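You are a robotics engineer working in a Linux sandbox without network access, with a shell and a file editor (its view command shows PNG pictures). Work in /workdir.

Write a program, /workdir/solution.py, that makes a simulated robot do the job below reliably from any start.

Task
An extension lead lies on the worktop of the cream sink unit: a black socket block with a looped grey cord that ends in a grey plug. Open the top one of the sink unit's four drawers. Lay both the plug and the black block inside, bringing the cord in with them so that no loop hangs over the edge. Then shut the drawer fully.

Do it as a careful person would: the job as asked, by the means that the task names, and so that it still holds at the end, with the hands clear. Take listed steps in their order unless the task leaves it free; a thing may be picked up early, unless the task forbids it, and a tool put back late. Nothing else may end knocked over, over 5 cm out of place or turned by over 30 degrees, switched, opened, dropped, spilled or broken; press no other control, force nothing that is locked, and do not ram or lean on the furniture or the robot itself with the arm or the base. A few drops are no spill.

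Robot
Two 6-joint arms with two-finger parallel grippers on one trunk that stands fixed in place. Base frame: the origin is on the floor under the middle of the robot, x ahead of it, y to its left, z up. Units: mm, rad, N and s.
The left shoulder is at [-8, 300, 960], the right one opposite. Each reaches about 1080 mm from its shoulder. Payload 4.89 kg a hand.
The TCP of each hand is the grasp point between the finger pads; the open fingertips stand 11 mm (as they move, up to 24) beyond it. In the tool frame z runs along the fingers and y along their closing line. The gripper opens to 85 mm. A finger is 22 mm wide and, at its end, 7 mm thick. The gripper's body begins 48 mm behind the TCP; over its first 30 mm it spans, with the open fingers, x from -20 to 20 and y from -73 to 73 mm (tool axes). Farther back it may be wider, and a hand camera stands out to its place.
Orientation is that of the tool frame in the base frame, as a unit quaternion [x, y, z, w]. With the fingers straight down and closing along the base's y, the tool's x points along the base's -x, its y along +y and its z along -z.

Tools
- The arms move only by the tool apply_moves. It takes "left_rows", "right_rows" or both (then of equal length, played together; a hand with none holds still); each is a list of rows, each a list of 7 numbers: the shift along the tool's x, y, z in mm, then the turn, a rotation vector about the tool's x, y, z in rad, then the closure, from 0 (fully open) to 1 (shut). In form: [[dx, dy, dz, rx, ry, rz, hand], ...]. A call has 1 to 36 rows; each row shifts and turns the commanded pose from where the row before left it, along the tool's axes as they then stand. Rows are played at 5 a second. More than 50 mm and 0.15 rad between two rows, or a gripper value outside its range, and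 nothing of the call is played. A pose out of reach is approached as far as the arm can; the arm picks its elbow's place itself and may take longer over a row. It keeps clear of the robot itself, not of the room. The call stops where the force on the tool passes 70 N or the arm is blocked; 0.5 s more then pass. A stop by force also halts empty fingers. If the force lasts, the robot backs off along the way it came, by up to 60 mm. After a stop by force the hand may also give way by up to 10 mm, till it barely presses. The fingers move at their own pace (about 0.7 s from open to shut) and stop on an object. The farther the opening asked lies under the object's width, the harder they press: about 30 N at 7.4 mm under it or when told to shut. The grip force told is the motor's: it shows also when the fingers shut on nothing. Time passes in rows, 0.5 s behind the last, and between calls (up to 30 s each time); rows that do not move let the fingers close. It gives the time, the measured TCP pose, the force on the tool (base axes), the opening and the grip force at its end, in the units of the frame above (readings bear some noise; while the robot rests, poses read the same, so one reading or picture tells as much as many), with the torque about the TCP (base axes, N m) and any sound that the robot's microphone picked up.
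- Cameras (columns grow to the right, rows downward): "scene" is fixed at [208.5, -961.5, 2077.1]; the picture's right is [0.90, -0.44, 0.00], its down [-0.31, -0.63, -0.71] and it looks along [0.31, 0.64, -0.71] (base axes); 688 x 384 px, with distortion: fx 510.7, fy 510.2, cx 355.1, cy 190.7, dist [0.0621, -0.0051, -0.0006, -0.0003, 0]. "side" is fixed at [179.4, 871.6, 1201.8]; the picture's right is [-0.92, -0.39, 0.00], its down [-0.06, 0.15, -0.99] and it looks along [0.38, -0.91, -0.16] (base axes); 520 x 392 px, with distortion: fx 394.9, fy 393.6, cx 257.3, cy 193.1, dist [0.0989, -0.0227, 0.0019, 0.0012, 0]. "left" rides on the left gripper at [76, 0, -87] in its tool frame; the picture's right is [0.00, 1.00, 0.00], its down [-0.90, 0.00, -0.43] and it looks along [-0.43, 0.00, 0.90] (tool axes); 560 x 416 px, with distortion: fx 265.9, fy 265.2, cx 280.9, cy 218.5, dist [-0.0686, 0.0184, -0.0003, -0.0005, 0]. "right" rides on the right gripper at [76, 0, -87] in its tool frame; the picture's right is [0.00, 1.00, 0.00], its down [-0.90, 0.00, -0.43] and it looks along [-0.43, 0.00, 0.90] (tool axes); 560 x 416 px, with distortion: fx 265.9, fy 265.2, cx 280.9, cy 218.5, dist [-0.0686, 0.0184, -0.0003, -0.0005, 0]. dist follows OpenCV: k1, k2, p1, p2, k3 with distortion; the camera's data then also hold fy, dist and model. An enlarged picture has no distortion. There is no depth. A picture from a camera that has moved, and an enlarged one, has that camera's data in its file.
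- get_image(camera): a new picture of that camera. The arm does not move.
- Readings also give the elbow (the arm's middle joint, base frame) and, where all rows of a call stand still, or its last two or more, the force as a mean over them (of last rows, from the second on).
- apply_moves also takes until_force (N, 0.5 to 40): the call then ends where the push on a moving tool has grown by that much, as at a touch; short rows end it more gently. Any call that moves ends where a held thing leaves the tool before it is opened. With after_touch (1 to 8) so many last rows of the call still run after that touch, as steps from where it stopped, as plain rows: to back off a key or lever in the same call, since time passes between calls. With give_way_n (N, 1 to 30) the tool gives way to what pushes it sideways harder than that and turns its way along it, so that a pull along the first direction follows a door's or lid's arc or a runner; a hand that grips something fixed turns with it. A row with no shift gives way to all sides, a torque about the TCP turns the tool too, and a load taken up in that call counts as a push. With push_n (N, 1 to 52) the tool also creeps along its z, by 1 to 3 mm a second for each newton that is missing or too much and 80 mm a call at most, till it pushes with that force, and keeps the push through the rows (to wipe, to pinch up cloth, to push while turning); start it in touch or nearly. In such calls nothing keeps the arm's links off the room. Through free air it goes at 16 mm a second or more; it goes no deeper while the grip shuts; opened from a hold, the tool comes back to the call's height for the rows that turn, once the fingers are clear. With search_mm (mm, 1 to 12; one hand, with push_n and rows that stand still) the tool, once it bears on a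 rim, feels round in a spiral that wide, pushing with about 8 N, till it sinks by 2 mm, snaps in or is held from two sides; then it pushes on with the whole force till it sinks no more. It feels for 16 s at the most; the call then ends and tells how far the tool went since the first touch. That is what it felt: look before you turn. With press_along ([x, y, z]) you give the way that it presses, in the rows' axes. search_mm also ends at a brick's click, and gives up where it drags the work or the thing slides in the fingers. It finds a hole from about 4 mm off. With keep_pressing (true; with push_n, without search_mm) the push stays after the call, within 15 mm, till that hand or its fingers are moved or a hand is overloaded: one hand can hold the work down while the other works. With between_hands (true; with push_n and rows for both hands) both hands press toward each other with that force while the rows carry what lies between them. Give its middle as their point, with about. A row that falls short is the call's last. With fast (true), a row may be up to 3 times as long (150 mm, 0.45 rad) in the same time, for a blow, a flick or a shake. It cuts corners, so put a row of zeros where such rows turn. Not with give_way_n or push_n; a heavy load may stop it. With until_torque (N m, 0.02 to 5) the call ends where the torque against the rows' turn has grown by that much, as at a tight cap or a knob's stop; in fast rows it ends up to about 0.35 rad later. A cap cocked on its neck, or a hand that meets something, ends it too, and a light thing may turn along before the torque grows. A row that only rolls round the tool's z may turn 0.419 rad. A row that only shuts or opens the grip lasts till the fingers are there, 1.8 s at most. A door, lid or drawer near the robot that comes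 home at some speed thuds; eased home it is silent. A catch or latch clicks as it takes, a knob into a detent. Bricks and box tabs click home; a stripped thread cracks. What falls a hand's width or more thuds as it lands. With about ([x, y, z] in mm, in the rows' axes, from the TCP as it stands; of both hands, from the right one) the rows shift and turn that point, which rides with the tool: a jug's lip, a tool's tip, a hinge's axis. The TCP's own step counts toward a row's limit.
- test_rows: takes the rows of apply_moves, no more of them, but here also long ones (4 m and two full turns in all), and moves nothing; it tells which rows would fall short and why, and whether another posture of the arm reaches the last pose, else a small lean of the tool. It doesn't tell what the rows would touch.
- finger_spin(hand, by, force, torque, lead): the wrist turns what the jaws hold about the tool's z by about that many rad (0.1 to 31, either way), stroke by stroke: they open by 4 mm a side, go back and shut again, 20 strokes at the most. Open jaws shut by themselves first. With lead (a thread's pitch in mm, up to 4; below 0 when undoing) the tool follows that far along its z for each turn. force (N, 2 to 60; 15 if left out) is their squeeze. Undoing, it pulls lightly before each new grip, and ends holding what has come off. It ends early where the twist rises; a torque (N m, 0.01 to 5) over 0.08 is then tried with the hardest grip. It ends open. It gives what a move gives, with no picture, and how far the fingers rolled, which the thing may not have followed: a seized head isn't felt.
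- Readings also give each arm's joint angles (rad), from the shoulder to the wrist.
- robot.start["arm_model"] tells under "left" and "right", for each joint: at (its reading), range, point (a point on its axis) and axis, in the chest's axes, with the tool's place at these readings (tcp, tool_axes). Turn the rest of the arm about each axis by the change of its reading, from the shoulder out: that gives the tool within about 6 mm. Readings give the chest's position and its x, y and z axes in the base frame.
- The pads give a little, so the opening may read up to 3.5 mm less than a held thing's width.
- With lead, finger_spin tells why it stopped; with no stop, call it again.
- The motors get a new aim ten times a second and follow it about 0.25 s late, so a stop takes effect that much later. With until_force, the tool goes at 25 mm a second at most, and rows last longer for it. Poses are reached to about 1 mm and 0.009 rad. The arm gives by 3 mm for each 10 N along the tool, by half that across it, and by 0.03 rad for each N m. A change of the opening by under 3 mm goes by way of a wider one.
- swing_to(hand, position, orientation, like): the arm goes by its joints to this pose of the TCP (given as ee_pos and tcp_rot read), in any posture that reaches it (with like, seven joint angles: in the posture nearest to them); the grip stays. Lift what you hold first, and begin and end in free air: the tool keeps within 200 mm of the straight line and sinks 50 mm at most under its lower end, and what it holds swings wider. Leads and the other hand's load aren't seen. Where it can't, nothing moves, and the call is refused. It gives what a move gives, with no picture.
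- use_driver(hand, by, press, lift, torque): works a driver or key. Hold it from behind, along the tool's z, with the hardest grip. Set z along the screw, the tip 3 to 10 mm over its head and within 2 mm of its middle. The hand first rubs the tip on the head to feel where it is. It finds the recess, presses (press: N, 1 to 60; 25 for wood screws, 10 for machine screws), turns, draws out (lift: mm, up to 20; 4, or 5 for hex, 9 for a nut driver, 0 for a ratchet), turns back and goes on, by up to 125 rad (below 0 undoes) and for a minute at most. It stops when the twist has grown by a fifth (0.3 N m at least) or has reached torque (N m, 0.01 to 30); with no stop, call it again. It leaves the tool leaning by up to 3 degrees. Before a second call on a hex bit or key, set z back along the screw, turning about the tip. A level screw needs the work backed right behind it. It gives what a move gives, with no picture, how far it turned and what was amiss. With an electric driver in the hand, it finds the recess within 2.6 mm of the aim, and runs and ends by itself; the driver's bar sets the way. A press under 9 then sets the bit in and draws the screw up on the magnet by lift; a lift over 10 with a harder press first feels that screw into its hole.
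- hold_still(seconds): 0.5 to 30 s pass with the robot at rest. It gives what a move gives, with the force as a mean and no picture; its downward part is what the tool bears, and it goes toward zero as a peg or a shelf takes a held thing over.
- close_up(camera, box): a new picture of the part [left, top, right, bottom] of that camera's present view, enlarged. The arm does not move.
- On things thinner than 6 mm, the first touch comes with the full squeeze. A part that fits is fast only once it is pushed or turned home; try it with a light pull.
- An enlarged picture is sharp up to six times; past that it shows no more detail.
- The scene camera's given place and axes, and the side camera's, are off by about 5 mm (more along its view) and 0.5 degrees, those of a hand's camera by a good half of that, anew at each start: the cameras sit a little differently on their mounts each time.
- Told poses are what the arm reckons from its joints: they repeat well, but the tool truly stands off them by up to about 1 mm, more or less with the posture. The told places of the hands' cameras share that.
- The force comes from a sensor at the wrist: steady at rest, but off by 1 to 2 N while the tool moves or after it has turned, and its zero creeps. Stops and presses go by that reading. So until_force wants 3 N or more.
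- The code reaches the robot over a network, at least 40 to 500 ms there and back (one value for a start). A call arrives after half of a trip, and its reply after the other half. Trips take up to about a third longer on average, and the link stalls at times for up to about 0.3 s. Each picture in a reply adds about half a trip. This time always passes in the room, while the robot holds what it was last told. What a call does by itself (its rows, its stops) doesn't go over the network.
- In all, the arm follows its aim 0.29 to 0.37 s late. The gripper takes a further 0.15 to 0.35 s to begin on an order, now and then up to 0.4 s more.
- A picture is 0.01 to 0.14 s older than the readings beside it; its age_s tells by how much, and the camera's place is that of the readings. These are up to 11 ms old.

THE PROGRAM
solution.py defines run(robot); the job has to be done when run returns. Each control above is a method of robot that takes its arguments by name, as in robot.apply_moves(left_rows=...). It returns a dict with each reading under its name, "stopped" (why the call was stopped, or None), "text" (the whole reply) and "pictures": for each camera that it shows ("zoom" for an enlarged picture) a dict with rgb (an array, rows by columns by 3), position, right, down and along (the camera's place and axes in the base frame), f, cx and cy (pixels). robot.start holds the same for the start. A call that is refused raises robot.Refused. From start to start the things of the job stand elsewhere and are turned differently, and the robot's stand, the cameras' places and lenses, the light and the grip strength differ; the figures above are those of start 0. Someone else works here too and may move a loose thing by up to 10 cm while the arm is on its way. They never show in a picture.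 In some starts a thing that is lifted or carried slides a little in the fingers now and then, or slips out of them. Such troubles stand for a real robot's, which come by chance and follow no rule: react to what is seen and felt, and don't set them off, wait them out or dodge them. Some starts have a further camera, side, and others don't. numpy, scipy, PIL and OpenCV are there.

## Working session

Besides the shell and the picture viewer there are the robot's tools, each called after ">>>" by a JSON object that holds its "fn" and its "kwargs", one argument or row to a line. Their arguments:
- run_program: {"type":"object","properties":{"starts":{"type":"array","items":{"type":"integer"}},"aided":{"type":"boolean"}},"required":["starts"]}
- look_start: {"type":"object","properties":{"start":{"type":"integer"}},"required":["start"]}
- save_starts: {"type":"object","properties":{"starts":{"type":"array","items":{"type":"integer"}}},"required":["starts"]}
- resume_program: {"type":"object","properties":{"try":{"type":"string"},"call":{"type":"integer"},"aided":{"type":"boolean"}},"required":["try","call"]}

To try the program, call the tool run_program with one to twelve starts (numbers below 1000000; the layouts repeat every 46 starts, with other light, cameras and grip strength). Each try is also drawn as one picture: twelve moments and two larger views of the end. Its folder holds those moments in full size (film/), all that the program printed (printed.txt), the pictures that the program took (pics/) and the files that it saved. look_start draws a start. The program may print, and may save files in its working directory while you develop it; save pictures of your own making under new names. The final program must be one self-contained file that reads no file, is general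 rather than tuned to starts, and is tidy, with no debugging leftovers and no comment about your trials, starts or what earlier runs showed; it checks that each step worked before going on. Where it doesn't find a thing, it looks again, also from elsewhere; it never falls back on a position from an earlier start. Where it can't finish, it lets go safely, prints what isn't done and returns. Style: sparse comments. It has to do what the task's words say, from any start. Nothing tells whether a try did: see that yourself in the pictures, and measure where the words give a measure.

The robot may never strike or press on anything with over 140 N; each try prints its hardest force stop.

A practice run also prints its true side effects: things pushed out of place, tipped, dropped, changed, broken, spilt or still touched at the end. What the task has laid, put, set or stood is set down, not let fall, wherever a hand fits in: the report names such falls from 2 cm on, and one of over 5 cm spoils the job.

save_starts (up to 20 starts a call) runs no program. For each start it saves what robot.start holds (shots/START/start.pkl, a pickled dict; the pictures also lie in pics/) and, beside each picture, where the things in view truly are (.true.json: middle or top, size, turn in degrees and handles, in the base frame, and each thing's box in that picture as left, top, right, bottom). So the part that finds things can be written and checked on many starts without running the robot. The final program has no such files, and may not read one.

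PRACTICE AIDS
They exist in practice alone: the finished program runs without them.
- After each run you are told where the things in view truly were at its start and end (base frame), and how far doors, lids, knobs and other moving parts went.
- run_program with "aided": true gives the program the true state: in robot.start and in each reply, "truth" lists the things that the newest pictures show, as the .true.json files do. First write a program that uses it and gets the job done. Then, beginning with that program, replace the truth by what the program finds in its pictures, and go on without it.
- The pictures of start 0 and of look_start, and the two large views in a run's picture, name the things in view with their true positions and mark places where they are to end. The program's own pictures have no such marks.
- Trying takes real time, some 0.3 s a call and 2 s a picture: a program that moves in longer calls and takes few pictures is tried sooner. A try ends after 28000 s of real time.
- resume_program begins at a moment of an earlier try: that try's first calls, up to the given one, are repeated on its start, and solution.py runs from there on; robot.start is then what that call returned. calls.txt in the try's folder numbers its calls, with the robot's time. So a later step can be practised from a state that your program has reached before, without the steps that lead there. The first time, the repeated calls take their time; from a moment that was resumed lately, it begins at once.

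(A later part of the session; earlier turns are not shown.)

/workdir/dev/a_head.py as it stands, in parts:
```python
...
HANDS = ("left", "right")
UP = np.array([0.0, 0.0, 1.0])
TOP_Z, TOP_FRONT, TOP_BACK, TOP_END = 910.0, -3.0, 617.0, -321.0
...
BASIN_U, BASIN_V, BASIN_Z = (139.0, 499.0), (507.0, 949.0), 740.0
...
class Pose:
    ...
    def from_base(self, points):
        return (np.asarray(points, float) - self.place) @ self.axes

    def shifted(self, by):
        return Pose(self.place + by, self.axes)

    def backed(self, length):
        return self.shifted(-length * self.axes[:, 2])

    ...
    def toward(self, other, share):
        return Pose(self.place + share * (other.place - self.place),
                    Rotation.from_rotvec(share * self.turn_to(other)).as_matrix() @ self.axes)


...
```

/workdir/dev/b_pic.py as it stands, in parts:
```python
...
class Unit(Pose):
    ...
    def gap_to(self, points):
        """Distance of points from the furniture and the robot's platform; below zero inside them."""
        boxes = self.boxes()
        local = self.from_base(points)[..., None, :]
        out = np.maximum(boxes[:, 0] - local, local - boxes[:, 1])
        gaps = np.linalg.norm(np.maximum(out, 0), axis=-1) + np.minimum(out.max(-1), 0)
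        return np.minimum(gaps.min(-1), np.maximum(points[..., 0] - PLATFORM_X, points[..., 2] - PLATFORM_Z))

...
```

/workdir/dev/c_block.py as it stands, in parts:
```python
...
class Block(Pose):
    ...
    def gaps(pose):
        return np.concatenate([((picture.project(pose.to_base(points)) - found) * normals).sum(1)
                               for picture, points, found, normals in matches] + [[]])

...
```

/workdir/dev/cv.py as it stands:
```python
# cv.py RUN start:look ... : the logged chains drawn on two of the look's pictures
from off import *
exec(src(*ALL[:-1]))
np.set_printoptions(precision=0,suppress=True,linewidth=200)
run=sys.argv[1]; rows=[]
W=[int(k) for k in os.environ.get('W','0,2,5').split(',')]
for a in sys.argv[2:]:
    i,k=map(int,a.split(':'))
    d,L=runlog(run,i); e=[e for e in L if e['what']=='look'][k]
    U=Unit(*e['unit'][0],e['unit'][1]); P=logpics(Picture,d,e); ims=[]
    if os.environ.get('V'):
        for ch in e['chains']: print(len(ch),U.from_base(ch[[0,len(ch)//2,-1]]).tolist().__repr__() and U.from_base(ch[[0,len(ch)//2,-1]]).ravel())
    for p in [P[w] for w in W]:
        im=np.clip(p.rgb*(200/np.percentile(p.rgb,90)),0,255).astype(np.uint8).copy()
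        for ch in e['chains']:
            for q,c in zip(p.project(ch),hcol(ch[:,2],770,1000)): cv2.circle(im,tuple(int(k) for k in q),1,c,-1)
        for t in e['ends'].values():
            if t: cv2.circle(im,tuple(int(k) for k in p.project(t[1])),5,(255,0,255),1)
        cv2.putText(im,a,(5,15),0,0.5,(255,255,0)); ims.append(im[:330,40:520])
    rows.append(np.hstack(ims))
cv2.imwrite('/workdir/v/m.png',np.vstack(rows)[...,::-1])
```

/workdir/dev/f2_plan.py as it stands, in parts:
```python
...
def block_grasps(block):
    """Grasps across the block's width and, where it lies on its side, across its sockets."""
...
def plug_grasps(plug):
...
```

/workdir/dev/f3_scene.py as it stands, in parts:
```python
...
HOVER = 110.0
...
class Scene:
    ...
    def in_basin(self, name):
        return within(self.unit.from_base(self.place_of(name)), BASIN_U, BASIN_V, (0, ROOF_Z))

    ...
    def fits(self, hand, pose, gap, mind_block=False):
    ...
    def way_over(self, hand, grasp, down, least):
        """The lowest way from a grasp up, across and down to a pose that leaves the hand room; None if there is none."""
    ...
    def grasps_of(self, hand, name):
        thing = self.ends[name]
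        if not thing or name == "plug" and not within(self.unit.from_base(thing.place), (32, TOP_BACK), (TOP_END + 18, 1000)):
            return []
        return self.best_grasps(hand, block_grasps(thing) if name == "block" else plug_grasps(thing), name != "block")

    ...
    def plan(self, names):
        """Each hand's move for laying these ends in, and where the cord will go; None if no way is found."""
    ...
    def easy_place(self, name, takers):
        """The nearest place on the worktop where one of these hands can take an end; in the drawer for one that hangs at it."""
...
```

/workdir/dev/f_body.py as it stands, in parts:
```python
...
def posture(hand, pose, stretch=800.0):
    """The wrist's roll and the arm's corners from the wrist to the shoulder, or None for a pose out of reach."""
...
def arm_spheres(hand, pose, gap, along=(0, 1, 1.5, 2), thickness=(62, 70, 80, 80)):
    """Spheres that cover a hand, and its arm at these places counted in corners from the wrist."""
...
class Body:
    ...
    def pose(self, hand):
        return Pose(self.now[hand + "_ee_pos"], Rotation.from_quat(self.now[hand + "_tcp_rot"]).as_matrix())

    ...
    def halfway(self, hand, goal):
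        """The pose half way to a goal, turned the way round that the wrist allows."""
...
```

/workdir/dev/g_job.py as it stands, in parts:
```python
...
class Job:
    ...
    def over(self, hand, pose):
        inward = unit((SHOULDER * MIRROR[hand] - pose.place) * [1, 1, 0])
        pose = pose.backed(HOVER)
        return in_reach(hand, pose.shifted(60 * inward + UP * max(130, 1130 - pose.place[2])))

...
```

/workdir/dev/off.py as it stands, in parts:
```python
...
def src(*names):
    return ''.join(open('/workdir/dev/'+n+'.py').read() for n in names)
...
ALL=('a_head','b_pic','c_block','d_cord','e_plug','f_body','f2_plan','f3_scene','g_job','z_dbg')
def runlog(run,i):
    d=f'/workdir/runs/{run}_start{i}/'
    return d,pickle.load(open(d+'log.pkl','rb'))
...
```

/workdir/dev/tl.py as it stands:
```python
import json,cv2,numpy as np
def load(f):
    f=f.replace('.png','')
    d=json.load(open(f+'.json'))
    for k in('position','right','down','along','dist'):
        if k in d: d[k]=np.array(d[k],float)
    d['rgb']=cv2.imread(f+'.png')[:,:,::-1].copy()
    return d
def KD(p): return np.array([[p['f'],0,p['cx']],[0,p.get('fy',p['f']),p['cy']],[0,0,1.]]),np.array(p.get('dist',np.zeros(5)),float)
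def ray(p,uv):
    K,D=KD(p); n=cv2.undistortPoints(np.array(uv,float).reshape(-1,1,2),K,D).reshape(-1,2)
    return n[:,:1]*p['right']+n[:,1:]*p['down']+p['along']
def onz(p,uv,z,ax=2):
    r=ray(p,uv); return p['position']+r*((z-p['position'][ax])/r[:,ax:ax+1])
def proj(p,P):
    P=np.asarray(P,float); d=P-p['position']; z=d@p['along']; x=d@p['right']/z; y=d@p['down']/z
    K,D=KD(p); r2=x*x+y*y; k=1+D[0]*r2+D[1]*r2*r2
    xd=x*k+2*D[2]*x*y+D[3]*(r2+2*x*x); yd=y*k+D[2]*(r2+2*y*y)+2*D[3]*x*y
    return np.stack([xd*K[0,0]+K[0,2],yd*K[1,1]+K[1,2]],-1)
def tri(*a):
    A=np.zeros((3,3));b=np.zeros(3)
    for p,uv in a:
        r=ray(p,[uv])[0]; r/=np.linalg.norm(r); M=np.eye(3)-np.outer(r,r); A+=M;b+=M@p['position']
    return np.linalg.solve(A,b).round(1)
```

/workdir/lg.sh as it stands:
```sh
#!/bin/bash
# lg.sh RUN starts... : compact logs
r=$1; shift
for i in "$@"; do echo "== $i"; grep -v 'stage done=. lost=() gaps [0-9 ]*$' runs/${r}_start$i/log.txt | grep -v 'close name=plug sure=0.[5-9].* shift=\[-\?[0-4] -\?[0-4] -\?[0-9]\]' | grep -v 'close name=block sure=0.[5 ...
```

>>> {"fn": "run_program", "kwargs": {
  "starts": [36,37,38,39,40,41,42,43,44,45,4,28],
  "aided": true
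}}

```text
start 36: the program ran to its end; ended at 99 s after 47 calls; force stops 0; side effects: none; picture: runs/018_start36/film.png
truly, at the start (base frame, mm): top sink unit drawer middle [974.0, -189.0, 787.0], slid to 0.0 (shut 0.0, open 475.0); extension plug middle [1119.0, -47.0, 926.0], turned 78.0 degrees; extension block middle [1037.0, 443.0, 769.0], turned -61.0 degrees
truly, at the end (base frame, mm): top sink unit drawer middle [515.0, -189.0, 787.0], slid to 460.0 (shut 0.0, open 475.0); extension plug middle [1119.0, -47.0, 926.0], turned 78.0 degrees; top sink unit drawer inside top [581.0, -189.0, 768.0], turned -90.0 degrees; extension block middle [1037.0, 443.0, 769.0], turned -61.0 degrees; tap spout middle [1200.0, 540.0, 1182.0], turned to 0.0 degrees (shut 0.0, open 60.0); extension lead middle [1134.0, 294.0, 856.0]; tap lever middle [1278.0, 480.0, 982.0], turned to -0.0 degrees (shut 0.0, open 40.0)
truly, parts that move: top sink unit drawer slides from 0 (shut) to 475 (open) mm: 0 at the start, 0 to 460 on the way, 460 at the end; second sink unit drawer slides from 0 (shut) to 475 (open) mm: 0 at the start, 0 to 0 on the way, 0 at the end; third sink unit drawer slides from 0 (shut) to 475 (open) mm: 0 at the start, 0 to 0 on the way, 0 at the end; soap pump slides from 0 (shut) to 13 (open) mm: -0 at the start, -0 to -0 on the way, -0 at the end; tap spout turns from 0 (shut) to 60 (open) degrees: 0 at the start, 0 to 0 on the way, 0 at the end; tap lever turns from 0 (shut) to 40 (open) degrees: -0 at the start, -0 to -0 on the way, -0 at the end
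Not done: the lead is not shut away in the drawer, because no hand can get at the block and the plug.

start 37: the program ran to its end; ended at 172 s after 66 calls; force stops 0; side effects: none; picture: runs/018_start37/film.png
truly, at the start (base frame, mm): top sink unit drawer middle [1124.0, -139.0, 787.0], slid to 0.0 (shut 0.0, open 475.0); extension plug middle [1018.0, -105.0, 930.0], turned -110.0 degrees; extension block middle [955.0, 234.0, 933.0], turned -3.0 degrees
truly, at the end (base frame, mm): top sink unit drawer middle [1124.0, -139.0, 787.0], slid to -0.0 (shut 0.0, open 475.0); extension plug middle [1075.0, -314.0, 788.0], turned -103.0 degrees; extension block middle [1071.0, 27.0, 794.0], turned -14.0 degrees
truly, parts that move: top sink unit drawer slides from 0 (shut) to 475 (open) mm: 0 at the start, 0 to 463.2 on the way, -0 at the end; extension block switch turns from -10 (shut) to 10 (open) degrees: -10 at the start, -10 to -10 on the way, -10 at the end; second sink unit drawer slides from 0 (shut) to 475 (open) mm: 0 at the start, 0 to 0 on the way, 0 at the end; third sink unit drawer slides from 0 (shut) to 475 (open) mm: 0 at the start, 0 to 0 on the way, 0 at the end; soap pump slides from 0 (shut) to 13 (open) mm: -0 at the start, -0 to -0 on the way, -0 at the end

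start 38: the program ran to its end; ended at 205 s after 96 calls; force stops 0; side effects: none; picture: runs/018_start38/film.png
truly, at the start (base frame, mm): top sink unit drawer middle [825.0, -89.0, 787.0], slid to 0.0 (shut 0.0, open 475.0); extension plug middle [888.0, -175.0, 930.0], turned 95.0 degrees; extension block middle [648.0, -38.0, 948.0], turned -125.0 degrees; extension block switch middle [600.0, -61.0, 942.0], turned to -10.0 degrees (shut -10.0, open 10.0); extension lead middle [805.0, -7.0, 930.0]
truly, at the end (base frame, mm): top sink unit drawer middle [825.0, -89.0, 787.0], slid to -0.0 (shut 0.0, open 475.0); extension plug middle [696.0, -264.0, 785.0], turned 52.0 degrees; extension block middle [755.0, 88.0, 809.0], turned -165.0 degrees
truly, parts that move: top sink unit drawer slides from 0 (shut) to 475 (open) mm: 0 at the start, 0 to 363.2 on the way, -0 at the end; extension block switch turns from -10 (shut) to 10 (open) degrees: -10 at the start, -10 to -10 on the way, -10 at the end; second sink unit drawer slides from 0 (shut) to 475 (open) mm: 0 at the start, 0 to 0 on the way, 0 at the end; third sink unit drawer slides from 0 (shut) to 475 (open) mm: 0 at the start, 0 to 0 on the way, 0 at the end; soap pump slides from 0 (shut) to 13 (open) mm: -0 at the start, -0 to -0 on the way, -0 at the end

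start 39: the program ran to its end; ended at 147 s after 67 calls; force stops 0; side effects: none; picture: runs/018_start39/film.png
truly, at the start (base frame, mm): top sink unit drawer middle [1105.0, 132.0, 787.0], slid to 0.0 (shut 0.0, open 475.0); extension plug middle [1002.0, -11.0, 928.0], turned 64.0 degrees; extension block middle [790.0, 228.0, 933.0], turned 58.0 degrees; extension block switch middle [814.0, 268.0, 959.0], turned to -10.0 degrees (shut -10.0, open 10.0)
truly, at the end (base frame, mm): top sink unit drawer middle [1105.0, 132.0, 787.0], slid to -0.0 (shut 0.0, open 475.0); extension plug middle [1173.0, -27.0, 786.0], turned 68.0 degrees; extension block middle [946.0, 206.0, 790.0], turned 62.0 degrees
truly, parts that move: top sink unit drawer slides from 0 (shut) to 475 (open) mm: 0 at the start, 0 to 463 on the way, -0 at the end; extension block switch turns from -10 (shut) to 10 (open) degrees: -10 at the start, -10 to -10 on the way, -10 at the end; second sink unit drawer slides from 0 (shut) to 475 (open) mm: 0 at the start, 0 to 0 on the way, 0 at the end; third sink unit drawer slides from 0 (shut) to 475 (open) mm: 0 at the start, 0 to 0 on the way, 0 at the end; soap pump slides from 0 (shut) to 13 (open) mm: -0 at the start, -0 to -0 on the way, -0 at the end

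start 40: the program ran to its end; ended at 166 s after 67 calls; force stops 0; side effects: none; picture: runs/018_start40/film.png
truly, at the start (base frame, mm): top sink unit drawer middle [925.0, -39.0, 787.0], slid to 0.0 (shut 0.0, open 475.0); extension plug middle [950.0, -230.0, 926.0], turned 98.0 degrees; extension block middle [746.0, 106.0, 933.0], turned 88.0 degrees; extension block switch middle [747.0, 152.0, 959.0], turned to -10.0 degrees (shut -10.0, open 10.0)
truly, at the end (base frame, mm): top sink unit drawer middle [925.0, -39.0, 787.0], slid to 0.0 (shut 0.0, open 475.0); extension plug middle [852.0, -200.0, 783.0], turned 66.0 degrees; extension block middle [851.0, 99.0, 797.0], turned 58.0 degrees
truly, parts that move: top sink unit drawer slides from 0 (shut) to 475 (open) mm: 0 at the start, 0 to 463.2 on the way, 0 at the end; extension block switch turns from -10 (shut) to 10 (open) degrees: -10 at the start, -10 to -10 on the way, -10 at the end; second sink unit drawer slides from 0 (shut) to 475 (open) mm: 0 at the start, 0 to 0 on the way, 0 at the end; third sink unit drawer slides from 0 (shut) to 475 (open) mm: 0 at the start, 0 to 0 on the way, 0 at the end; soap pump slides from 0 (shut) to 13 (open) mm: -0 at the start, -0 to -0 on the way, -0 at the end

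start 41: the program ran to its end; ended at 640 s after 313 calls; force stops 0; side effects: none; picture: runs/018_start41/film.png
truly, at the start (base frame, mm): top sink unit drawer middle [925.0, -39.0, 787.0], slid to 0.0 (shut 0.0, open 475.0); extension plug middle [909.0, -377.0, 932.0], turned 48.0 degrees; extension block middle [1125.0, 60.0, 942.0], turned 64.0 degrees
truly, at the end (base frame, mm): top sink unit drawer middle [925.0, -39.0, 787.0], slid to 0.0 (shut 0.0, open 475.0); extension plug middle [987.0, -272.0, 789.0], turned 40.0 degrees; extension block middle [1004.0, 46.0, 799.0], turned 56.0 degrees
truly, parts that move: top sink unit drawer slides from 0 (shut) to 475 (open) mm: 0 at the start, 0 to 460.9 on the way, 0 at the end; second sink unit drawer slides from 0 (shut) to 475 (open) mm: 0 at the start, 0 to 0 on the way, 0 at the end; third sink unit drawer slides from 0 (shut) to 475 (open) mm: 0 at the start, 0 to 0 on the way, 0 at the end; soap pump slides from 0 (shut) to 13 (open) mm: -0 at the start, -0 to -0 on the way, -0 at the end; tap spout turns from 0 (shut) to 60 (open) degrees: 0 at the start, 0 to 0 on the way, 0 at the end; extension block switch turns from -10 (shut) to 10 (open) degrees: 8.3 at the start, 8.3 to 8.3 on the way, 8.3 at the end

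start 42: the program ran to its end; ended at 217 s after 96 calls; force stops 0; side effects: none; picture: runs/018_start42/film.png
truly, at the start (base frame, mm): top sink unit drawer middle [825.0, 61.0, 787.0], slid to 0.0 (shut 0.0, open 475.0); extension plug middle [946.0, -175.0, 926.0], turned 94.0 degrees; extension block middle [649.0, 184.0, 933.0], turned -22.0 degrees; extension block switch middle [692.0, 167.0, 959.0], turned to -10.0 degrees (shut -10.0, open 10.0)
truly, at the end (base frame, mm): top sink unit drawer middle [825.0, 61.0, 787.0], slid to 0.0 (shut 0.0, open 475.0); extension plug middle [693.0, -166.0, 783.0], turned 47.0 degrees; extension block middle [762.0, 197.0, 790.0], turned -59.0 degrees
truly, parts that move: top sink unit drawer slides from 0 (shut) to 475 (open) mm: 0 at the start, 0 to 362.4 on the way, 0 at the end; extension block switch turns from -10 (shut) to 10 (open) degrees: -10 at the start, -10 to -10 on the way, -10 at the end; second sink unit drawer slides from 0 (shut) to 475 (open) mm: 0 at the start, 0 to 0 on the way, 0 at the end; third sink unit drawer slides from 0 (shut) to 475 (open) mm: 0 at the start, 0 to 0 on the way, 0 at the end; soap pump slides from 0 (shut) to 13 (open) mm: -0 at the start, -0 to -0 on the way, -0 at the end

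start 43: the program ran to its end; ended at 136 s after 66 calls; force stops 0; side effects: none; picture: runs/018_start43/film.png
truly, at the start (base frame, mm): top sink unit drawer middle [874.0, -289.0, 787.0], slid to 0.0 (shut 0.0, open 475.0); extension plug middle [1029.0, -461.0, 931.0], turned -128.0 degrees; extension block middle [723.0, -188.0, 953.0], turned -174.0 degrees; extension block switch middle [675.0, -167.0, 949.0], turned to -10.0 degrees (shut -10.0, open 10.0)
truly, at the end (base frame, mm): top sink unit drawer middle [874.0, -289.0, 787.0], slid to -0.0 (shut 0.0, open 475.0); extension plug middle [884.0, -475.0, 790.0], turned -170.0 degrees; extension block middle [806.0, -119.0, 815.0], turned 144.0 degrees
truly, parts that move: top sink unit drawer slides from 0 (shut) to 475 (open) mm: 0 at the start, 0 to 313 on the way, -0 at the end; extension block switch turns from -10 (shut) to 10 (open) degrees: -10 at the start, -10 to -10 on the way, -10 at the end; second sink unit drawer slides from 0 (shut) to 475 (open) mm: 0 at the start, 0 to 0 on the way, 0 at the end; third sink unit drawer slides from 0 (shut) to 475 (open) mm: 0 at the start, 0 to 0 on the way, 0 at the end; soap pump slides from 0 (shut) to 13 (open) mm: -0 at the start, -0 to -0 on the way, -0 at the end

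start 44: the program ran to its end; ended at 153 s after 64 calls; force stops 0; side effects: none; picture: runs/018_start44/film.png
truly, at the start (base frame, mm): top sink unit drawer middle [875.0, 11.0, 787.0], slid to 0.0 (shut 0.0, open 475.0); extension plug middle [666.0, -14.0, 930.0], turned 148.0 degrees; extension block middle [855.0, 169.0, 941.0], turned 109.0 degrees; extension block switch middle [837.0, 211.0, 967.0], turned to -10.0 degrees (shut -10.0, open 10.0); extension lead middle [823.0, 210.0, 925.0]
truly, at the end (base frame, mm): top sink unit drawer middle [875.0, 11.0, 787.0], slid to -0.0 (shut 0.0, open 475.0); extension plug middle [887.0, -149.0, 787.0], turned -164.0 degrees; extension block middle [882.0, 104.0, 798.0], turned 152.0 degrees
truly, parts that move: top sink unit drawer slides from 0 (shut) to 475 (open) mm: 0 at the start, 0 to 411.6 on the way, -0 at the end; extension block switch turns from -10 (shut) to 10 (open) degrees: -10 at the start, -10 to -10 on the way, -10 at the end; second sink unit drawer slides from 0 (shut) to 475 (open) mm: 0 at the start, 0 to 0 on the way, 0 at the end; third sink unit drawer slides from 0 (shut) to 475 (open) mm: 0 at the start, 0 to 0 on the way, 0 at the end; soap pump slides from 0 (shut) to 13 (open) mm: -0 at the start, -0 to -0 on the way, -0 at the end

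start 45: the program ran to its end; ended at 145 s after 66 calls; force stops 0; side effects: none; picture: runs/018_start45/film.png
truly, at the start (base frame, mm): top sink unit drawer middle [825.0, 11.0, 787.0], slid to 0.0 (shut 0.0, open 475.0); extension plug middle [643.0, -199.0, 931.0], turned -5.0 degrees; extension block middle [782.0, 424.0, 942.0], turned 162.0 degrees; extension block switch middle [743.0, 456.0, 925.0], turned to -9.6 degrees (shut -10.0, open 10.0); extension lead middle [780.0, 187.0, 932.0]
truly, at the end (base frame, mm): top sink unit drawer middle [825.0, 11.0, 787.0], slid to -0.0 (shut 0.0, open 475.0); extension plug middle [751.0, -203.0, 789.0], turned -30.0 degrees; extension block middle [755.0, 117.0, 802.0], turned -178.0 degrees
truly, parts that move: top sink unit drawer slides from 0 (shut) to 475 (open) mm: 0 at the start, 0 to 363.3 on the way, -0 at the end; extension block switch turns from -10 (shut) to 10 (open) degrees: -9.6 at the start, -9.6 to -9.6 on the way, -9.6 at the end; second sink unit drawer slides from 0 (shut) to 475 (open) mm: 0 at the start, 0 to 0 on the way, 0 at the end; third sink unit drawer slides from 0 (shut) to 475 (open) mm: 0 at the start, 0 to 0 on the way, 0 at the end; soap pump slides from 0 (shut) to 13 (open) mm: -0 at the start, -0 to -0 on the way, -0 at the end; tap spout turns from 0 (shut) to 60 (open) degrees: 0 at the start, 0 to 0 on the way, 0 at the end; tap lever turns from 0 (shut) to 40 (open) degrees: -0 at the start, -0 to -0 on the way, -0 at the end

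start 4: the program ran to its end; ended at 185 s after 84 calls; force stops 0; side effects: none; picture: runs/018_start4/film.png
truly, at the start (base frame, mm): top sink unit drawer middle [964.0, 273.0, 787.0], slid to 0.0 (shut 0.0, open 475.0); extension plug middle [1010.0, -102.0, 928.0], turned 40.0 degrees; extension block middle [841.0, 184.0, 938.0], turned 123.0 degrees; extension block switch middle [815.0, 220.0, 967.0], turned to -10.0 degrees (shut -10.0, open 10.0); extension lead middle [859.0, 202.0, 931.0]
truly, at the end (base frame, mm): top sink unit drawer middle [964.0, 273.0, 787.0], slid to 0.0 (shut 0.0, open 475.0); extension plug middle [1181.0, 225.0, 787.0], turned 83.0 degrees; extension block middle [862.0, 308.0, 803.0], turned 180.0 degrees
truly, parts that move: top sink unit drawer slides from 0 (shut) to 475 (open) mm: 0 at the start, 0 to 463.3 on the way, 0 at the end; extension block switch turns from -10 (shut) to 10 (open) degrees: -10 at the start, -10 to -10 on the way, -10 at the end; second sink unit drawer slides from 0 (shut) to 475 (open) mm: 0 at the start, 0 to 0 on the way, 0 at the end; third sink unit drawer slides from 0 (shut) to 475 (open) mm: 0 at the start, 0 to 0 on the way, 0 at the end; soap pump slides from 0 (shut) to 13 (open) mm: -0 at the start, -0 to -0 on the way, -0 at the end

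start 28: the program ran to its end; ended at 177 s after 67 calls; force stops 0; side effects: none; picture: runs/018_start28/film.png
truly, at the start (base frame, mm): top sink unit drawer middle [825.0, 61.0, 787.0], slid to 0.0 (shut 0.0, open 475.0); extension plug middle [744.0, -145.0, 930.0], turned 18.0 degrees; extension block middle [900.0, 86.0, 940.0], turned 11.0 degrees
truly, at the end (base frame, mm): top sink unit drawer middle [825.0, 61.0, 787.0], slid to -0.0 (shut 0.0, open 475.0); extension plug middle [745.0, -172.0, 788.0], turned 145.0 degrees; extension block middle [801.0, 127.0, 796.0], turned 49.0 degrees
truly, parts that move: top sink unit drawer slides from 0 (shut) to 475 (open) mm: 0 at the start, 0 to 360.6 on the way, -0 at the end; second sink unit drawer slides from 0 (shut) to 475 (open) mm: 0 at the start, 0 to 0 on the way, 0 at the end; extension block switch turns from -10 (shut) to 10 (open) degrees: -8.8 at the start, -9.8 to 2.1 on the way, 2.1 at the end; third sink unit drawer slides from 0 (shut) to 475 (open) mm: 0 at the start, 0 to 0 on the way, 0 at the end; soap pump slides from 0 (shut) to 13 (open) mm: -0 at the start, -0 to -0 on the way, -0 at the end
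```

```bash
cd /workdir; ./lg.sh 018 36 41 38 42 4 28 | cut -c1-200
```

```text
== 36
   SHORT 31 left (5.90 0.01) [239 -169 961] ["left joints allow a turn about the tool's z of: [2.443, -3.491]"]
 36 opened travel=462 hand=left twist=[90 -20 0] TRUE out460.0
 46 look level=910 sure=b0.36 p0.67 at=(None [396 142 934]) cord=248 top=934 TRUE [310 632 769] [392 142 926] out460.0
 66 look level=768 sure=b0.36 p0.67 at=(None [396 142 934]) cord=248 top=934 TRUE [310 632 769] [392 142 926] out460.0
 83 look level=910 sure=b0.36 p0.67 at=(None [396 142 934]) cord=544 top=934 TRUE [310 632 769] [392 142 926] out460.0
 98 look level=740 sure=b0.83 p0.67 at=([308 632 766] [396 142 934]) cord=552 top=934 TRUE [310 632 769] [392 142 926] top933 out460.0
 98 plan cost=inf moves=None 
Not done: the lead is not shut away in the drawer, because no hand can get at the block and the plug.
== 41
 33 opened travel=461 hand=left twist=[90 0 0] TRUE out460.1
 44 look level=910 sure=b0.72 p0.59 at=([446 99 940] [457 188 938]) cord=968 top=948 TRUE [446 99 942] [230 -338 932] top956 out460.1
 44 plan cost=inf moves=None 
 62 cord name=block width=8 hand=left at=[344 144 951] to=[175 38 948] cost=5.42 gaps 32 85 
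 69 take there=True short=(0.97) want=(8) gaps 6 85 
 82 moved off=[0 -0 1] gaps 6 85 
 99 look level=910 sure=b0.76 p0.48 at=([284 20 940] None) cord=1080 top=955 TRUE [283 20 941] [249 -353 914] top955 out460.1
114 look level=768 sure=b0.76 p0.48 at=([284 20 940] None) cord=1392 top=955 TRUE [283 20 941] [249 -353 914] out460.1
129 look level=910 sure=b0.76 p0.48 at=([284 20 940] None) cord=2544 top=955 TRUE [283 20 941] [249 -353 914] top955 out460.1
143 look level=910 sure=b0.74 p0.48 at=([283 20 940] None) cord=1024 top=955 TRUE [283 20 941] [249 -353 914] top955 out460.1
158 look level=768 sure=b0.74 p0.48 at=([283 20 940] None) cord=1216 top=955 TRUE [283 20 941] [249 -353 914] out460.1
173 look level=910 sure=b0.74 p0.48 at=([283 20 940] None) cord=2248 top=955 TRUE [283 20 941] [249 -353 914] top955 out460.1
187 cord name=plug width=8 hand=right at=[243 -304 939] to=[173 -194 948] cost=2.55 gaps 85 32 
194 take there=True short=(1.24) want=(8) gaps 85 6 
205 moved off=[-0 0 -1] gaps 85 6 
219 look level=910 sure=b0.78 p0.48 at=([274 23 940] None) cord=1136 top=959 TRUE [273 23 942] [162 -352 915] top954 out460.1
232 look level=768 sure=b0.78 p0.48 at=([274 23 940] None) cord=1488 top=959 TRUE [273 23 942] [162 -352 915] out460.1
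248 look level=910 sure=b0.78 p0.48 at=([274 23 940] None) cord=2592 top=959 TRUE [273 23 942] [162 -352 915] top954 out460.1
261 look level=910 sure=b0.79 p0.48 at=([274 23 941] None) cord=1264 top=953 TRUE [273 23 942] [162 -352 915] top954 out460.1
275 look level=768 sure=b0.79 p0.48 at=([274 23 941] None) cord=1536 top=953 TRUE [273 23 942] [162 -352 915] out460.1
290 look level=910 sure=b0.79 p0.48 at=([274 23 941] None) cord=2632 top=953 TRUE [273 23 942] [162 -352 915] top954 out460.1
306 cord name=block width=8 hand=left at=[265 117 966] to=[127 171 948] cost=2.22 gaps 32 85 
312 take there=True short=(1.34) want=(8) gaps 6 85 
324 moved off=[1 -1 3] gaps 6 85 
340 look level=910 sure=b0.74 p0.48 at=([135 70 940] None) cord=1040 top=951 TRUE [134 70 942] [162 -347 917] top955 out460.1
356 look level=768 sure=b0.74 p0.48 at=([135 70 940] None) cord=1656 top=951 TRUE [134 70 942] [162 -347 917] out460.1
371 look level=910 sure=b0.74 p0.48 at=([135 70 940] None) cord=2200 top=952 TRUE [134 70 942] [162 -347 917] top955 out460.1
384 look level=910 sure=b0.77 p0.48 at=([135 70 940] None) cord=1048 top=955 TRUE [134 70 942] [162 -347 917] top955 out460.1
399 look level=768 sure=b0.77 p0.48 at=([135 70 940] None) cord=1592 top=955 TRUE [134 70 942] [162 -347 917] out460.1
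414 look level=910 sure=b0.77 p0.48 at=([135 70 940] None) cord=2544 top=956 TRUE [134 70 942] [162 -347 917] top955 out460.1
427 cord name=plug width=8 hand=right at=[169 -301 938] to=[180 -186 948] cost=1.92 gaps 85 32 
435 take there=True short=(2.80) want=(8) gaps 85 6 
444 moved off=[0 0 -0] gaps 85 6 
459 look level=910 sure=b0.71 p0.72 at=([129 72 941] [184 -286 934]) cord=1208 top=951 TRUE [129 72 942] [185 -284 931] top953 out460.1
459 plan cost=inf moves=None 
459 plan cost=2.16 moves=((right plug 0.00 40 0.00 [-116 -165 791])) 
475 close name=plug sure=0.67 shift=[3 -11 0] turn=[0 0 0]  SWITCH 8.3
483 take there=True short=(-0.10) want=(40) gaps 85 40 
483 clear shift=[0 0 0] gaps 85 40 
497 down hand=right z=-0.50 gaps 85 40 
512 look level=768 sure=b0.36 p0.65 at=(None [-159 -228 792]) cord=1040 top=942 TRUE [127 74 942] [-155 -233 789] top952 out460.1
529 look level=910 sure=b0.70 p0.65 at=([127 74 941] [-159 -228 792]) cord=1720 top=947 TRUE [127 74 942] [-155 -233 789] out460.1
529 plan cost=10 moves=((right block 8.34 46 47 [-135 79 810])) 
   SHORT 541 right (109 1.80) [788 -69 1157] ['right hand out of reach, approached as far as the arm can: row 6 (row 6: joint 3 at its end (1 is at the shoulder); short by 3.0 mm and 0.07 ra
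   SHORT 543 right (231 1.73) [839 -38 1027] ['right hand out of reach, approached as far as the arm can: row 1 (row 1: joint 3 at its end (1 is at the shoulder); short by 8.0 mm and 0.07 ra
   SHORT 546 right (262 1.61) [828 0 989] ['right hand out of reach, approached as far as the arm can: row 2 (row 2: joint 3 at its end (1 is at the shoulder); short by 17.0 mm and 0.122 rad
562 take there=True short=(-1.30) want=(46) gaps 85 50 
562 clear shift=[0 0 0] gaps 85 50 
575 down hand=right z=8.89 gaps 85 49 
590 look level=768 sure=b0.67 p0.67 at=([-141 81 798] [-161 -227 792]) cord=1048 top=811 TRUE [-140 81 799] [-157 -232 789] top812 out460.1
   TEXT heard: click 
   SHORT 631 left (5.65 0.01) [697 -39 805] ["left joints allow a turn about the tool's z of: [1.745, -4.363]"]
631 shut travel=-2.45 force=(-12 1.70 5.50) gaps 23 85 TRUE out-0.0
   SHORT 635 left (6.81 0.01) [639 -38 934] ["left joints allow a turn about the tool's z of: [1.745, -4.363]"]
== 38
 30 opened travel=364 hand=left twist=[90 0 0] TRUE out362.7
 39 look level=910 sure=b0.56 p0.91 at=([68 51 947] [307 -87 936]) cord=1040 top=1000 TRUE [69 51 948] [309 -87 930] top1002 out362.7
 39 plan cost=3.51 moves=((left block 1.38 46 11 [-177 167 813]) (right plug 0.40 40 12 [-169 -110 793])) 
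 62 take there=True short=(-0.12 -1.20) want=(46 40) gaps 46 46 
 62 clear shift=[-110 -0 0] gaps 46 46 
 66 feed length=358 room=160 rise=70 back=97 first=28 second=25 gaps 46 46 
 81 down hand=left z=10 gaps 46 46 
 85 down hand=right z=1.68 gaps 46 46 
 98 look level=768 sure=b0.54 p0.90 at=([-172 166 807] [-223 -134 792]) cord=1120 top=948 TRUE [-172 167 808] [-218 -136 784] top950 out362.7
111 look level=910 sure=b0.54 p0.90 at=([-172 166 807] [-223 -134 792]) cord=1120 top=948 TRUE [-172 167 808] [-218 -136 784] out362.7
126 cord name=cord width=8 hand=left at=[24 41 958] to=[-79 45 804] cost=0.50 gaps 32 85 
133 take there=True short=(-0.36) want=(8) gaps 6 85 
145 moved off=[1 -1 -0] gaps 6 85 
159 look level=768 sure=b0.45 p0.84 at=([-186 175 811] [-257 -180 792]) cord=1144 top=850 TRUE [-185 177 809] [-258 -183 785] top853 out362.8
   TEXT heard: click 
   row 11 (left hand): force l([-3 2 0] [11 1 804])
196 shut travel=-0.50 force=(-3.00 1.70 0.00) gaps 22 85 TRUE out-0.0
== 42
 33 opened travel=363 hand=right twist=[90 0 0] TRUE out361.5
 44 look level=910 sure=b0.70 p0.81 at=([69 123 933] [374 -237 934]) cord=1192 top=934 TRUE [69 124 933] [366 -235 926] top935 out361.5
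 44 plan cost=4.97 moves=((left block 0.51 72 0.23 [-183 135 788]) (right plug 1.74 40 16 [-183 -165 796])) 
 67 take there=True short=(-0.44 -1.46) want=(72 40) gaps 72 44 
 67 clear shift=[-103 -38 0] gaps 72 44 
 70 feed length=389 room=170 rise=70 back=90 first=26 second=23 gaps 72 44 
 88 down hand=left z=0.35 gaps 72 44 
 92 down hand=right z=3.10 gaps 72 44 
104 look level=768 sure=b0.74 p0.86 at=([-182 135 791] [-195 -190 793]) cord=1152 top=944 TRUE [-183 135 790] [-197 -183 789] top946 out361.5
120 look level=910 sure=b0.74 p0.86 at=([-182 135 791] [-195 -190 793]) cord=1400 top=944 TRUE [-183 135 790] [-197 -183 789] out361.5
135 cord name=cord width=8 hand=left at=[64 -4 941] to=[-78 0 804] cost=0.61 gaps 32 85 
141 take there=True short=(-0.69) want=(8) gaps 5 85 
154 moved off=[1 -0 -0] gaps 5 85 
171 look level=768 sure=b0.73 p0.83 at=([-183 135 791] [-252 -228 792]) cord=1112 top=793 TRUE [-183 135 790] [-258 -227 783] top792 out361.6
   TEXT heard: click 
   row 11 (right hand): the force on the tool changed by as much as was asked; the commanded pose now  r([-3 -0 -0] [11 0 803])
209 shut travel=-0.50 force=(-2.90 -0.20 -0.40) gaps 85 22 TRUE out-0.0
== 4
 30 opened travel=464 hand=right twist=[90 20 0] TRUE out463.3
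 40 look level=910 sure=b0.73 p0.62 at=([95 23 939] [26 -304 934]) cord=920 top=955 TRUE [94 24 938] [11 -298 928] top957 out463.3
 40 plan cost=inf moves=None 
 57 cord name=plug width=8 hand=right at=[42 -230 942] to=[79 -129 948] cost=4.05 gaps 85 32 
 64 take there=True short=(-0.21) want=(8) gaps 85 6 
 70 moved off=[-0 -1 1] gaps 85 6 
 84 look level=910 sure=b0.73 p0.89 at=([114 125 938] [63 -206 935]) cord=912 top=956 TRUE [113 126 938] [58 -202 927] top958 out463.3
 84 plan cost=3.33 moves=((left block 0.56 72 1.52 [-269 90 793]) (right plug 1.56 40 36 [-119 -170 792])) 
108 take there=True short=(-0.33 -0.35) want=(72 40) gaps 73 45 
108 clear shift=[0 0 0] gaps 73 45 
121 down hand=left z=1.55 gaps 73 45 
125 down hand=right z=7.34 gaps 73 45 
138 look level=768 sure=b0.63 p0.71 at=([-265 94 801] [-98 -190 793]) cord=968 top=861 TRUE [-266 95 800] [-103 -188 786] top864 out463.3
   TEXT heard: click 
   row 10 (right hand): the force on the tool changed by as much as was asked; the commanded pose now  r([-2 -4 -0] [8 -2 806])
177 shut travel=3.09 force=(-2.20 -3.50 -0.30) gaps 85 22 TRUE out-0.0
== 28
 34 opened travel=363 hand=right twist=[90 0 0] TRUE out360.2
 47 look level=910 sure=b0.60 p0.84 at=([321 25 939] [172 -211 935]) cord=1136 top=1006 TRUE [320 25 940] [164 -206 930] top1004 out360.2 SWITCH -8.8
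 47 plan cost=6.12 moves=((left block 3.98 72 13 [-168 54 808]) (right plug 0.36 40 0.00 [-186 -199 792]))  SWITCH -8.8
 77 take there=True short=(0.48 -0.63) want=(72 40) gaps 76 47  SWITCH -8.0
 77 clear shift=[-55 -95 0] gaps 76 47  SWITCH -8.0
 80 feed length=179 room=164 rise=70 back=1.21 first=50 second=30 gaps 76 47  SWITCH -7.9
 82 stage done=0 lost=() gaps 76 47  SWITCH -7.9
 88 stage done=1 lost=() gaps 73 47  SWITCH -7.9
 91 stage done=2 lost=() gaps 73 47  SWITCH -7.9
 94 stage done=3 lost=() gaps 73 47  SWITCH -7.9
 98 stage done=5 lost=() gaps 72 47  SWITCH -4.2
102 down hand=left z=2.03 gaps 72 47  SWITCH -3.6
106 down hand=right z=0.23 gaps 72 47  SWITCH -3.5
126 look level=768 sure=b0.61 p0.54 at=([-144 66 795] [-194 -226 792]) cord=1112 top=841 TRUE [-144 67 796] [-198 -233 788] top840 out360.0 SWITCH -0.2
   TEXT heard: click 
   row 11 (right hand): the force on the tool changed by as much as was asked; the commanded pose now  r([-4 -1 1] [11 0 803])
168 shut travel=0.04 force=(-3.60 -0.70 0.60) gaps 85 22 TRUE out-0.0 SWITCH 1.9
```

```bash
cd /workdir/dev; cat >> off.py <<'E'
def scene_of(G,e):
    """the logged scene, rebuilt without re-reading the pictures"""
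    U=G['Unit'](*e['unit'][0],e['unit'][1]); S=G['Scene'](U,G['cKDTree'](e['others'])); S.chains=e['chains']
    for n,t in e['ends'].items():
        if t: S.ends[n]=(G['Block'] if n=='block' else G['Pose'])(t[1],t[2])
    return U,S
E
cat > t43.py <<'E'
from off import *
exec(src(*ALL[:-1]))
def note(*a,**k): pass
np.set_printoptions(precision=2,suppress=True,linewidth=200)
run=sys.argv[1]
for a in sys.argv[2:]:
    i,k=map(int,a.split(':'))
    d,L=runlog(run,i); e=[e for e in L if e['what']=='look'][k]
    U,S=scene_of(globals(),e); B=S.ends['block']
    print(a,'block axes (rows x,y,z)',(U.axes.T@B.axes).T.ravel(),U.from_base(B.place))
    for h in HANDS:
        G=list(block_grasps(B)); R=[g for g in G if posture(h,g.pose)]
        f=[sum(S.fits(h,g.pose.backed(b),gap) for g in R) for b,gap in ((0,85),(0,66),(50,85),(HOVER,85))]
        gs=S.grasps_of(h,'block')
        print(' ',h,len(G),len(R),f,len(gs),[(round(g.cost,1),g.width,g.pose.axes[:,2].round(1).tolist()) for g in gs[:3]], 'plug',len(S.grasps_of(h,'plug')))
    aim=S.easy_place('block',('left',)); print('  aim',U.from_base(aim))
    sh=(aim-B.place)*[1,1,0]
    for g in S.grasps_of('left','block')[:6]:
        down=g.pose.shifted(sh+UP*(TOP_Z-(BASIN_Z if S.in_basin('block') else TOP_Z)))
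        print('   ',U.from_base(down.place),[bool(S.fits('left',down.shifted(up*UP),g.gap)) for up in (0,50,110)],bool(S.way_over('left',g,down,35)))
E
python3 t43.py 018 36:3 41:19 41:21; python3 cv.py 018 41:0 41:19 36:0 36:3
```

```text
36:3 block axes (rows x,y,z) [ 0.5  -0.87  0.02 -0.86 -0.5  -0.13  0.12  0.05 -0.99] [307.68 632.07 766.44]
  left 1620 466 [np.int64(0), np.int64(0), np.int64(172), np.int64(310)] 0 [] plug 0
  right 1620 0 [0, 0, 0, 0] 0 [] plug 0
  aim [110. 310. 910.]
41:19 block axes (rows x,y,z) [ 0.35  0.94  0.02  0.65 -0.26  0.72  0.68 -0.24 -0.7 ] [128.94  72.49 940.78]
  left 540 0 [0, 0, 0, 0] 0 [] plug 0
  right 540 106 [np.int64(40), np.int64(58), np.int64(90), np.int64(70)] 24 [(np.float64(8.6), 46, [-0.3, 0.7, -0.7]), (np.float64(8.6), 46, [-0.3, 0.7, -0.7]), (np.float64(8.7), 46, [-0.2, 0.7, -0.7])] plug 24
  aim [136.  76. 910.]
41:21 block axes (rows x,y,z) [ 0.35  0.94  0.01  0.6  -0.23  0.77  0.72 -0.26 -0.64] [127.    73.71 941.04]
  left 540 0 [0, 0, 0, 0] 0 [] plug 0
  right 540 124 [np.int64(64), np.int64(92), np.int64(110), np.int64(94)] 24 [(np.float64(8.3), 46, [-0.2, 0.7, -0.7]), (np.float64(8.3), 46, [-0.2, 0.7, -0.7]), (np.float64(8.6), 46, [-0.2, 0.7, -0.7])] plug 0
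  aim [136.  76. 910.]Traceback (most recent call last):
  File "/workdir/dev/cv.py", line 13, in <module>
    for p in [P[w] for w in W]:
              ~^^^
IndexError: list index out of range
```

```bash
cd /workdir/dev; W=0,2,3 python3 cv.py 018 41:0 41:19 36:0 36:3
```

```text
(no output)
```

View /workdir/v/m.png

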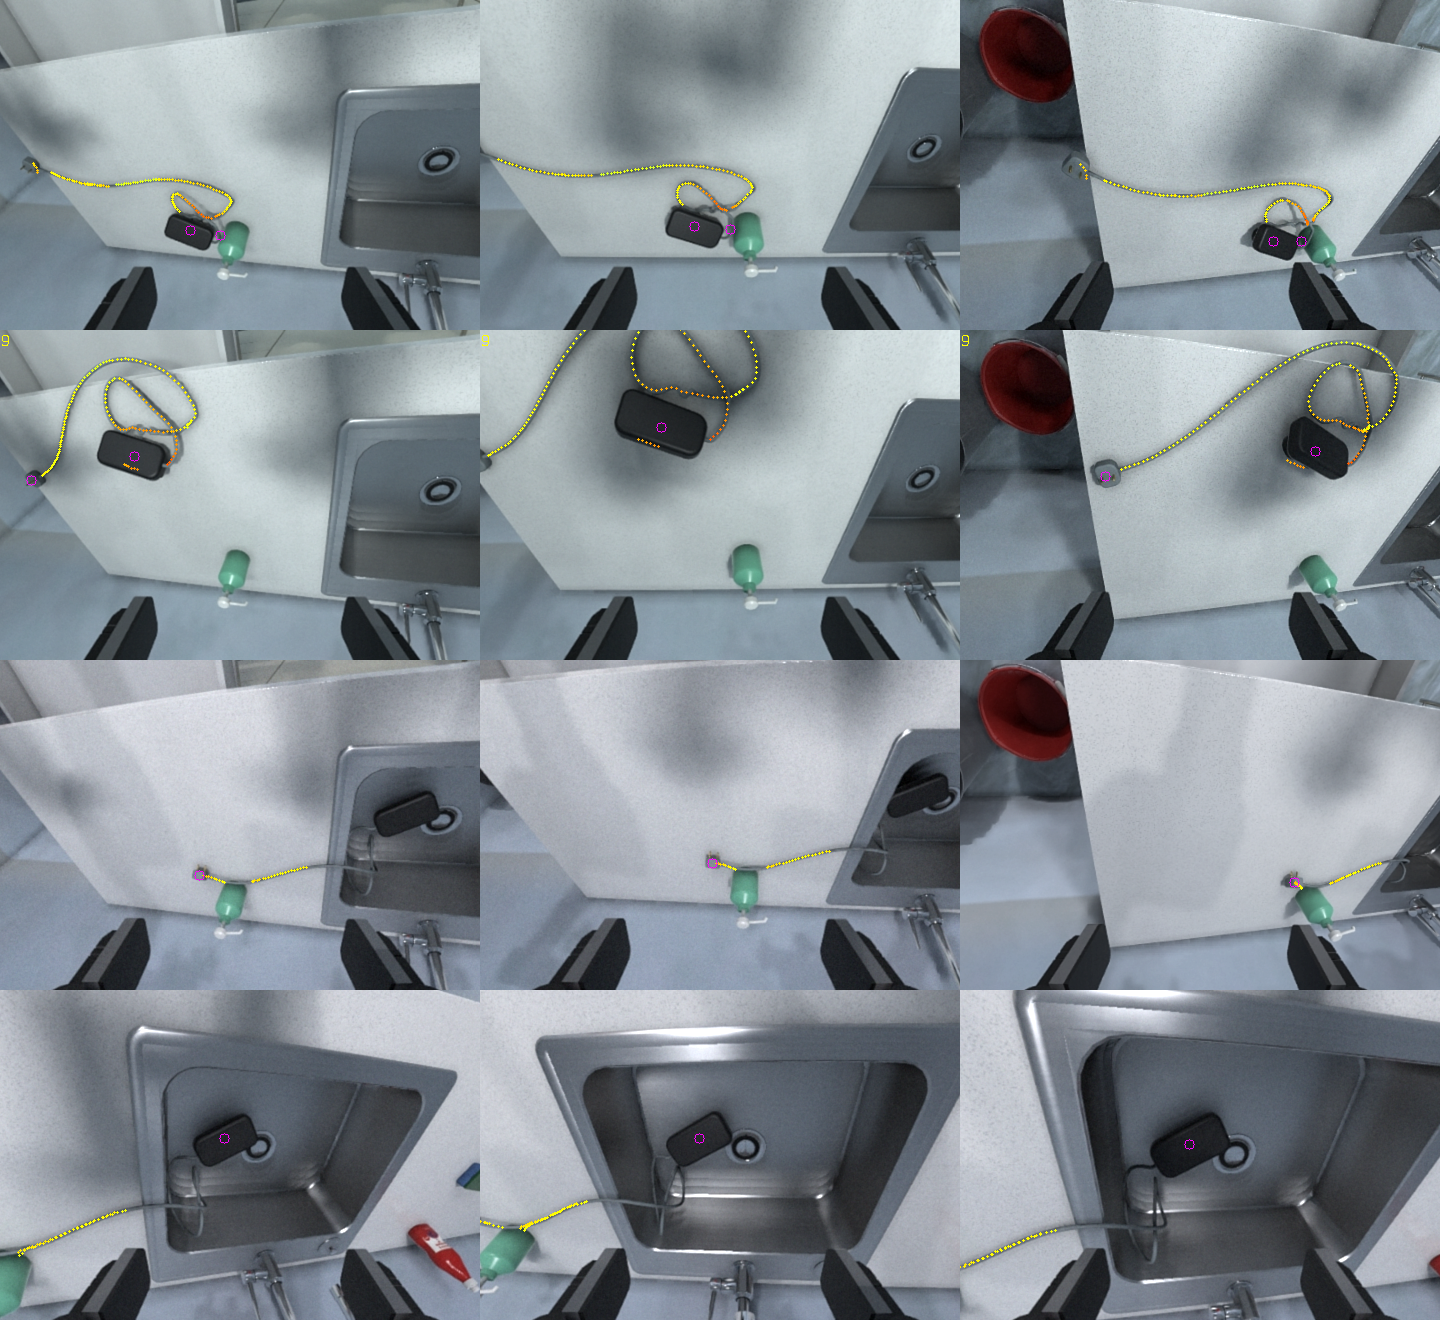

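```bash
cd /workdir/dev; cat > t44.py <<'E'
from off import *
exec(src(*ALL[:-1]))
def note(*a,**k): pass
np.set_printoptions(precision=2,suppress=True,linewidth=200)
d,L=runlog('018',41); e=[e for e in L if e['what']=='look'][21]
U,S=scene_of(globals(),e)
moves,_=S.plan(['block']); (h,m),=moves.items()
J=Job.__new__(Job); goal=J.over(h,m.grasp.pose); start=Pose(*e['hands'][h][1:])
class B(Body):
    def __init__(s): pass
    def pose(s,h): return start
mid=B().halfway(h,goal)
for a,b in ((start,mid),(mid,goal),(goal,m.grasp.pose.backed(HOVER))):
    for k in np.linspace(0,1,6):
        p=a.toward(b,k); r=posture(h,p,900)
        print(p.place.round(),p.axes[:,2],r and (round(r[0]),round(np.linalg.norm(r[1][1]-r[1][-1]))))
print()
d,L=runlog('018',36); e=[e for e in L if e['what']=='look'][3]
U,S=scene_of(globals(),e); R=[g for g in block_grasps(S.ends['block']) if posture('left',g.pose)]
res=[]
for g in R:
    p,r=arm_spheres('left',g.pose,85); gaps=U.gap_to(p)-r
    res.append((min(gaps[:10].min()+6.5,gaps[10:].min()),np.argmin(gaps),gaps[:10].min(),U.from_base(p[np.argmin(gaps)]),g))
for x in sorted(res,key=lambda x:-x[0])[:8]: print(round(x[0]),x[1],round(x[2]),x[3].round(),x[4].pose.axes[:,2],round(x[4].cost,1))
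for h in HANDS:
    G=[g for g in plug_grasps(S.ends['plug']) if posture(h,g.pose)]; print(h,len(G),sum(S.fits(h,g.pose,70,True) for g in G), U.from_base(S.others.data[S.others.data[:,2]>0]).min(0),U.from_base(S.others.data[S.others.data[:,2]>0]).max(0))
E
python3 t44.py; grep -n "^2[5-7][0-9] " ../runs/018_start41/calls.txt | head -5
```

```text
[ 805. -156. 1277.] [ 0.33  0.21 -0.92] (4, 777)
[ 803. -147. 1265.] [ 0.24  0.19 -0.95] (16, 796)
[ 802. -138. 1253.] [ 0.15  0.2  -0.97] (28, 813)
[ 800. -130. 1241.] [ 0.05  0.22 -0.97] (40, 828)
[ 798. -121. 1229.] [-0.04  0.26 -0.96] (51, 839)
[ 796. -112. 1217.] [-0.12  0.32 -0.94] (62, 845)
[ 796. -112. 1217.] [-0.12  0.32 -0.94] (62, 845)
[ 795. -104. 1205.] [-0.18  0.39 -0.9 ] (73, 846)
[ 793.  -95. 1193.] [-0.22  0.47 -0.86] (83, 841)
[ 791.  -86. 1181.] [-0.23  0.55 -0.8 ] (94, 830)
[ 789.  -78. 1169.] [-0.23  0.63 -0.75] (106, 812)
[ 788.  -69. 1157.] [-0.2   0.7  -0.69] (119, 789)
[ 788.  -69. 1157.] [-0.2   0.7  -0.69] (119, 789)
[ 798.  -63. 1131.] [-0.2   0.7  -0.69] (119, 786)
[ 808.  -57. 1105.] [-0.2   0.7  -0.69] (120, 785)
[ 818.  -50. 1079.] [-0.2   0.7  -0.69] (121, 785)
[ 829.  -44. 1053.] [-0.2   0.7  -0.69] (121, 785)
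[ 839.  -38. 1027.] [-0.2   0.7  -0.69] (122, 787)

7 21 25 [132. 670. 997.] [ 0.23  0.13 -0.96] 3.3
7 21 25 [132. 670. 997.] [ 0.23  0.13 -0.96] 3.3
6 21 25 [125. 680. 996.] [ 0.23  0.13 -0.96] 3.9
6 21 25 [125. 680. 996.] [ 0.23  0.13 -0.96] 3.9
2 21 20 [132. 671. 992.] [ 0.23  0.13 -0.96] 2.8
2 21 20 [132. 671. 992.] [ 0.23  0.13 -0.96] 2.8
1 21 20 [126. 680. 991.] [ 0.23  0.13 -0.96] 3.4
1 21 20 [126. 680. 991.] [ 0.23  0.13 -0.96] 3.4
left 0 0 [436. 203. 920.] [ 516.  251. 1070.]
right 0 0 [436. 203. 920.] [ 516.  251. 1070.]
250:250 491.3 s get_image
251:251 492.7 s apply_moves
252:252 494.6 s apply_moves
253:253 497.0 s apply_moves
254:254 498.7 s apply_moves
```

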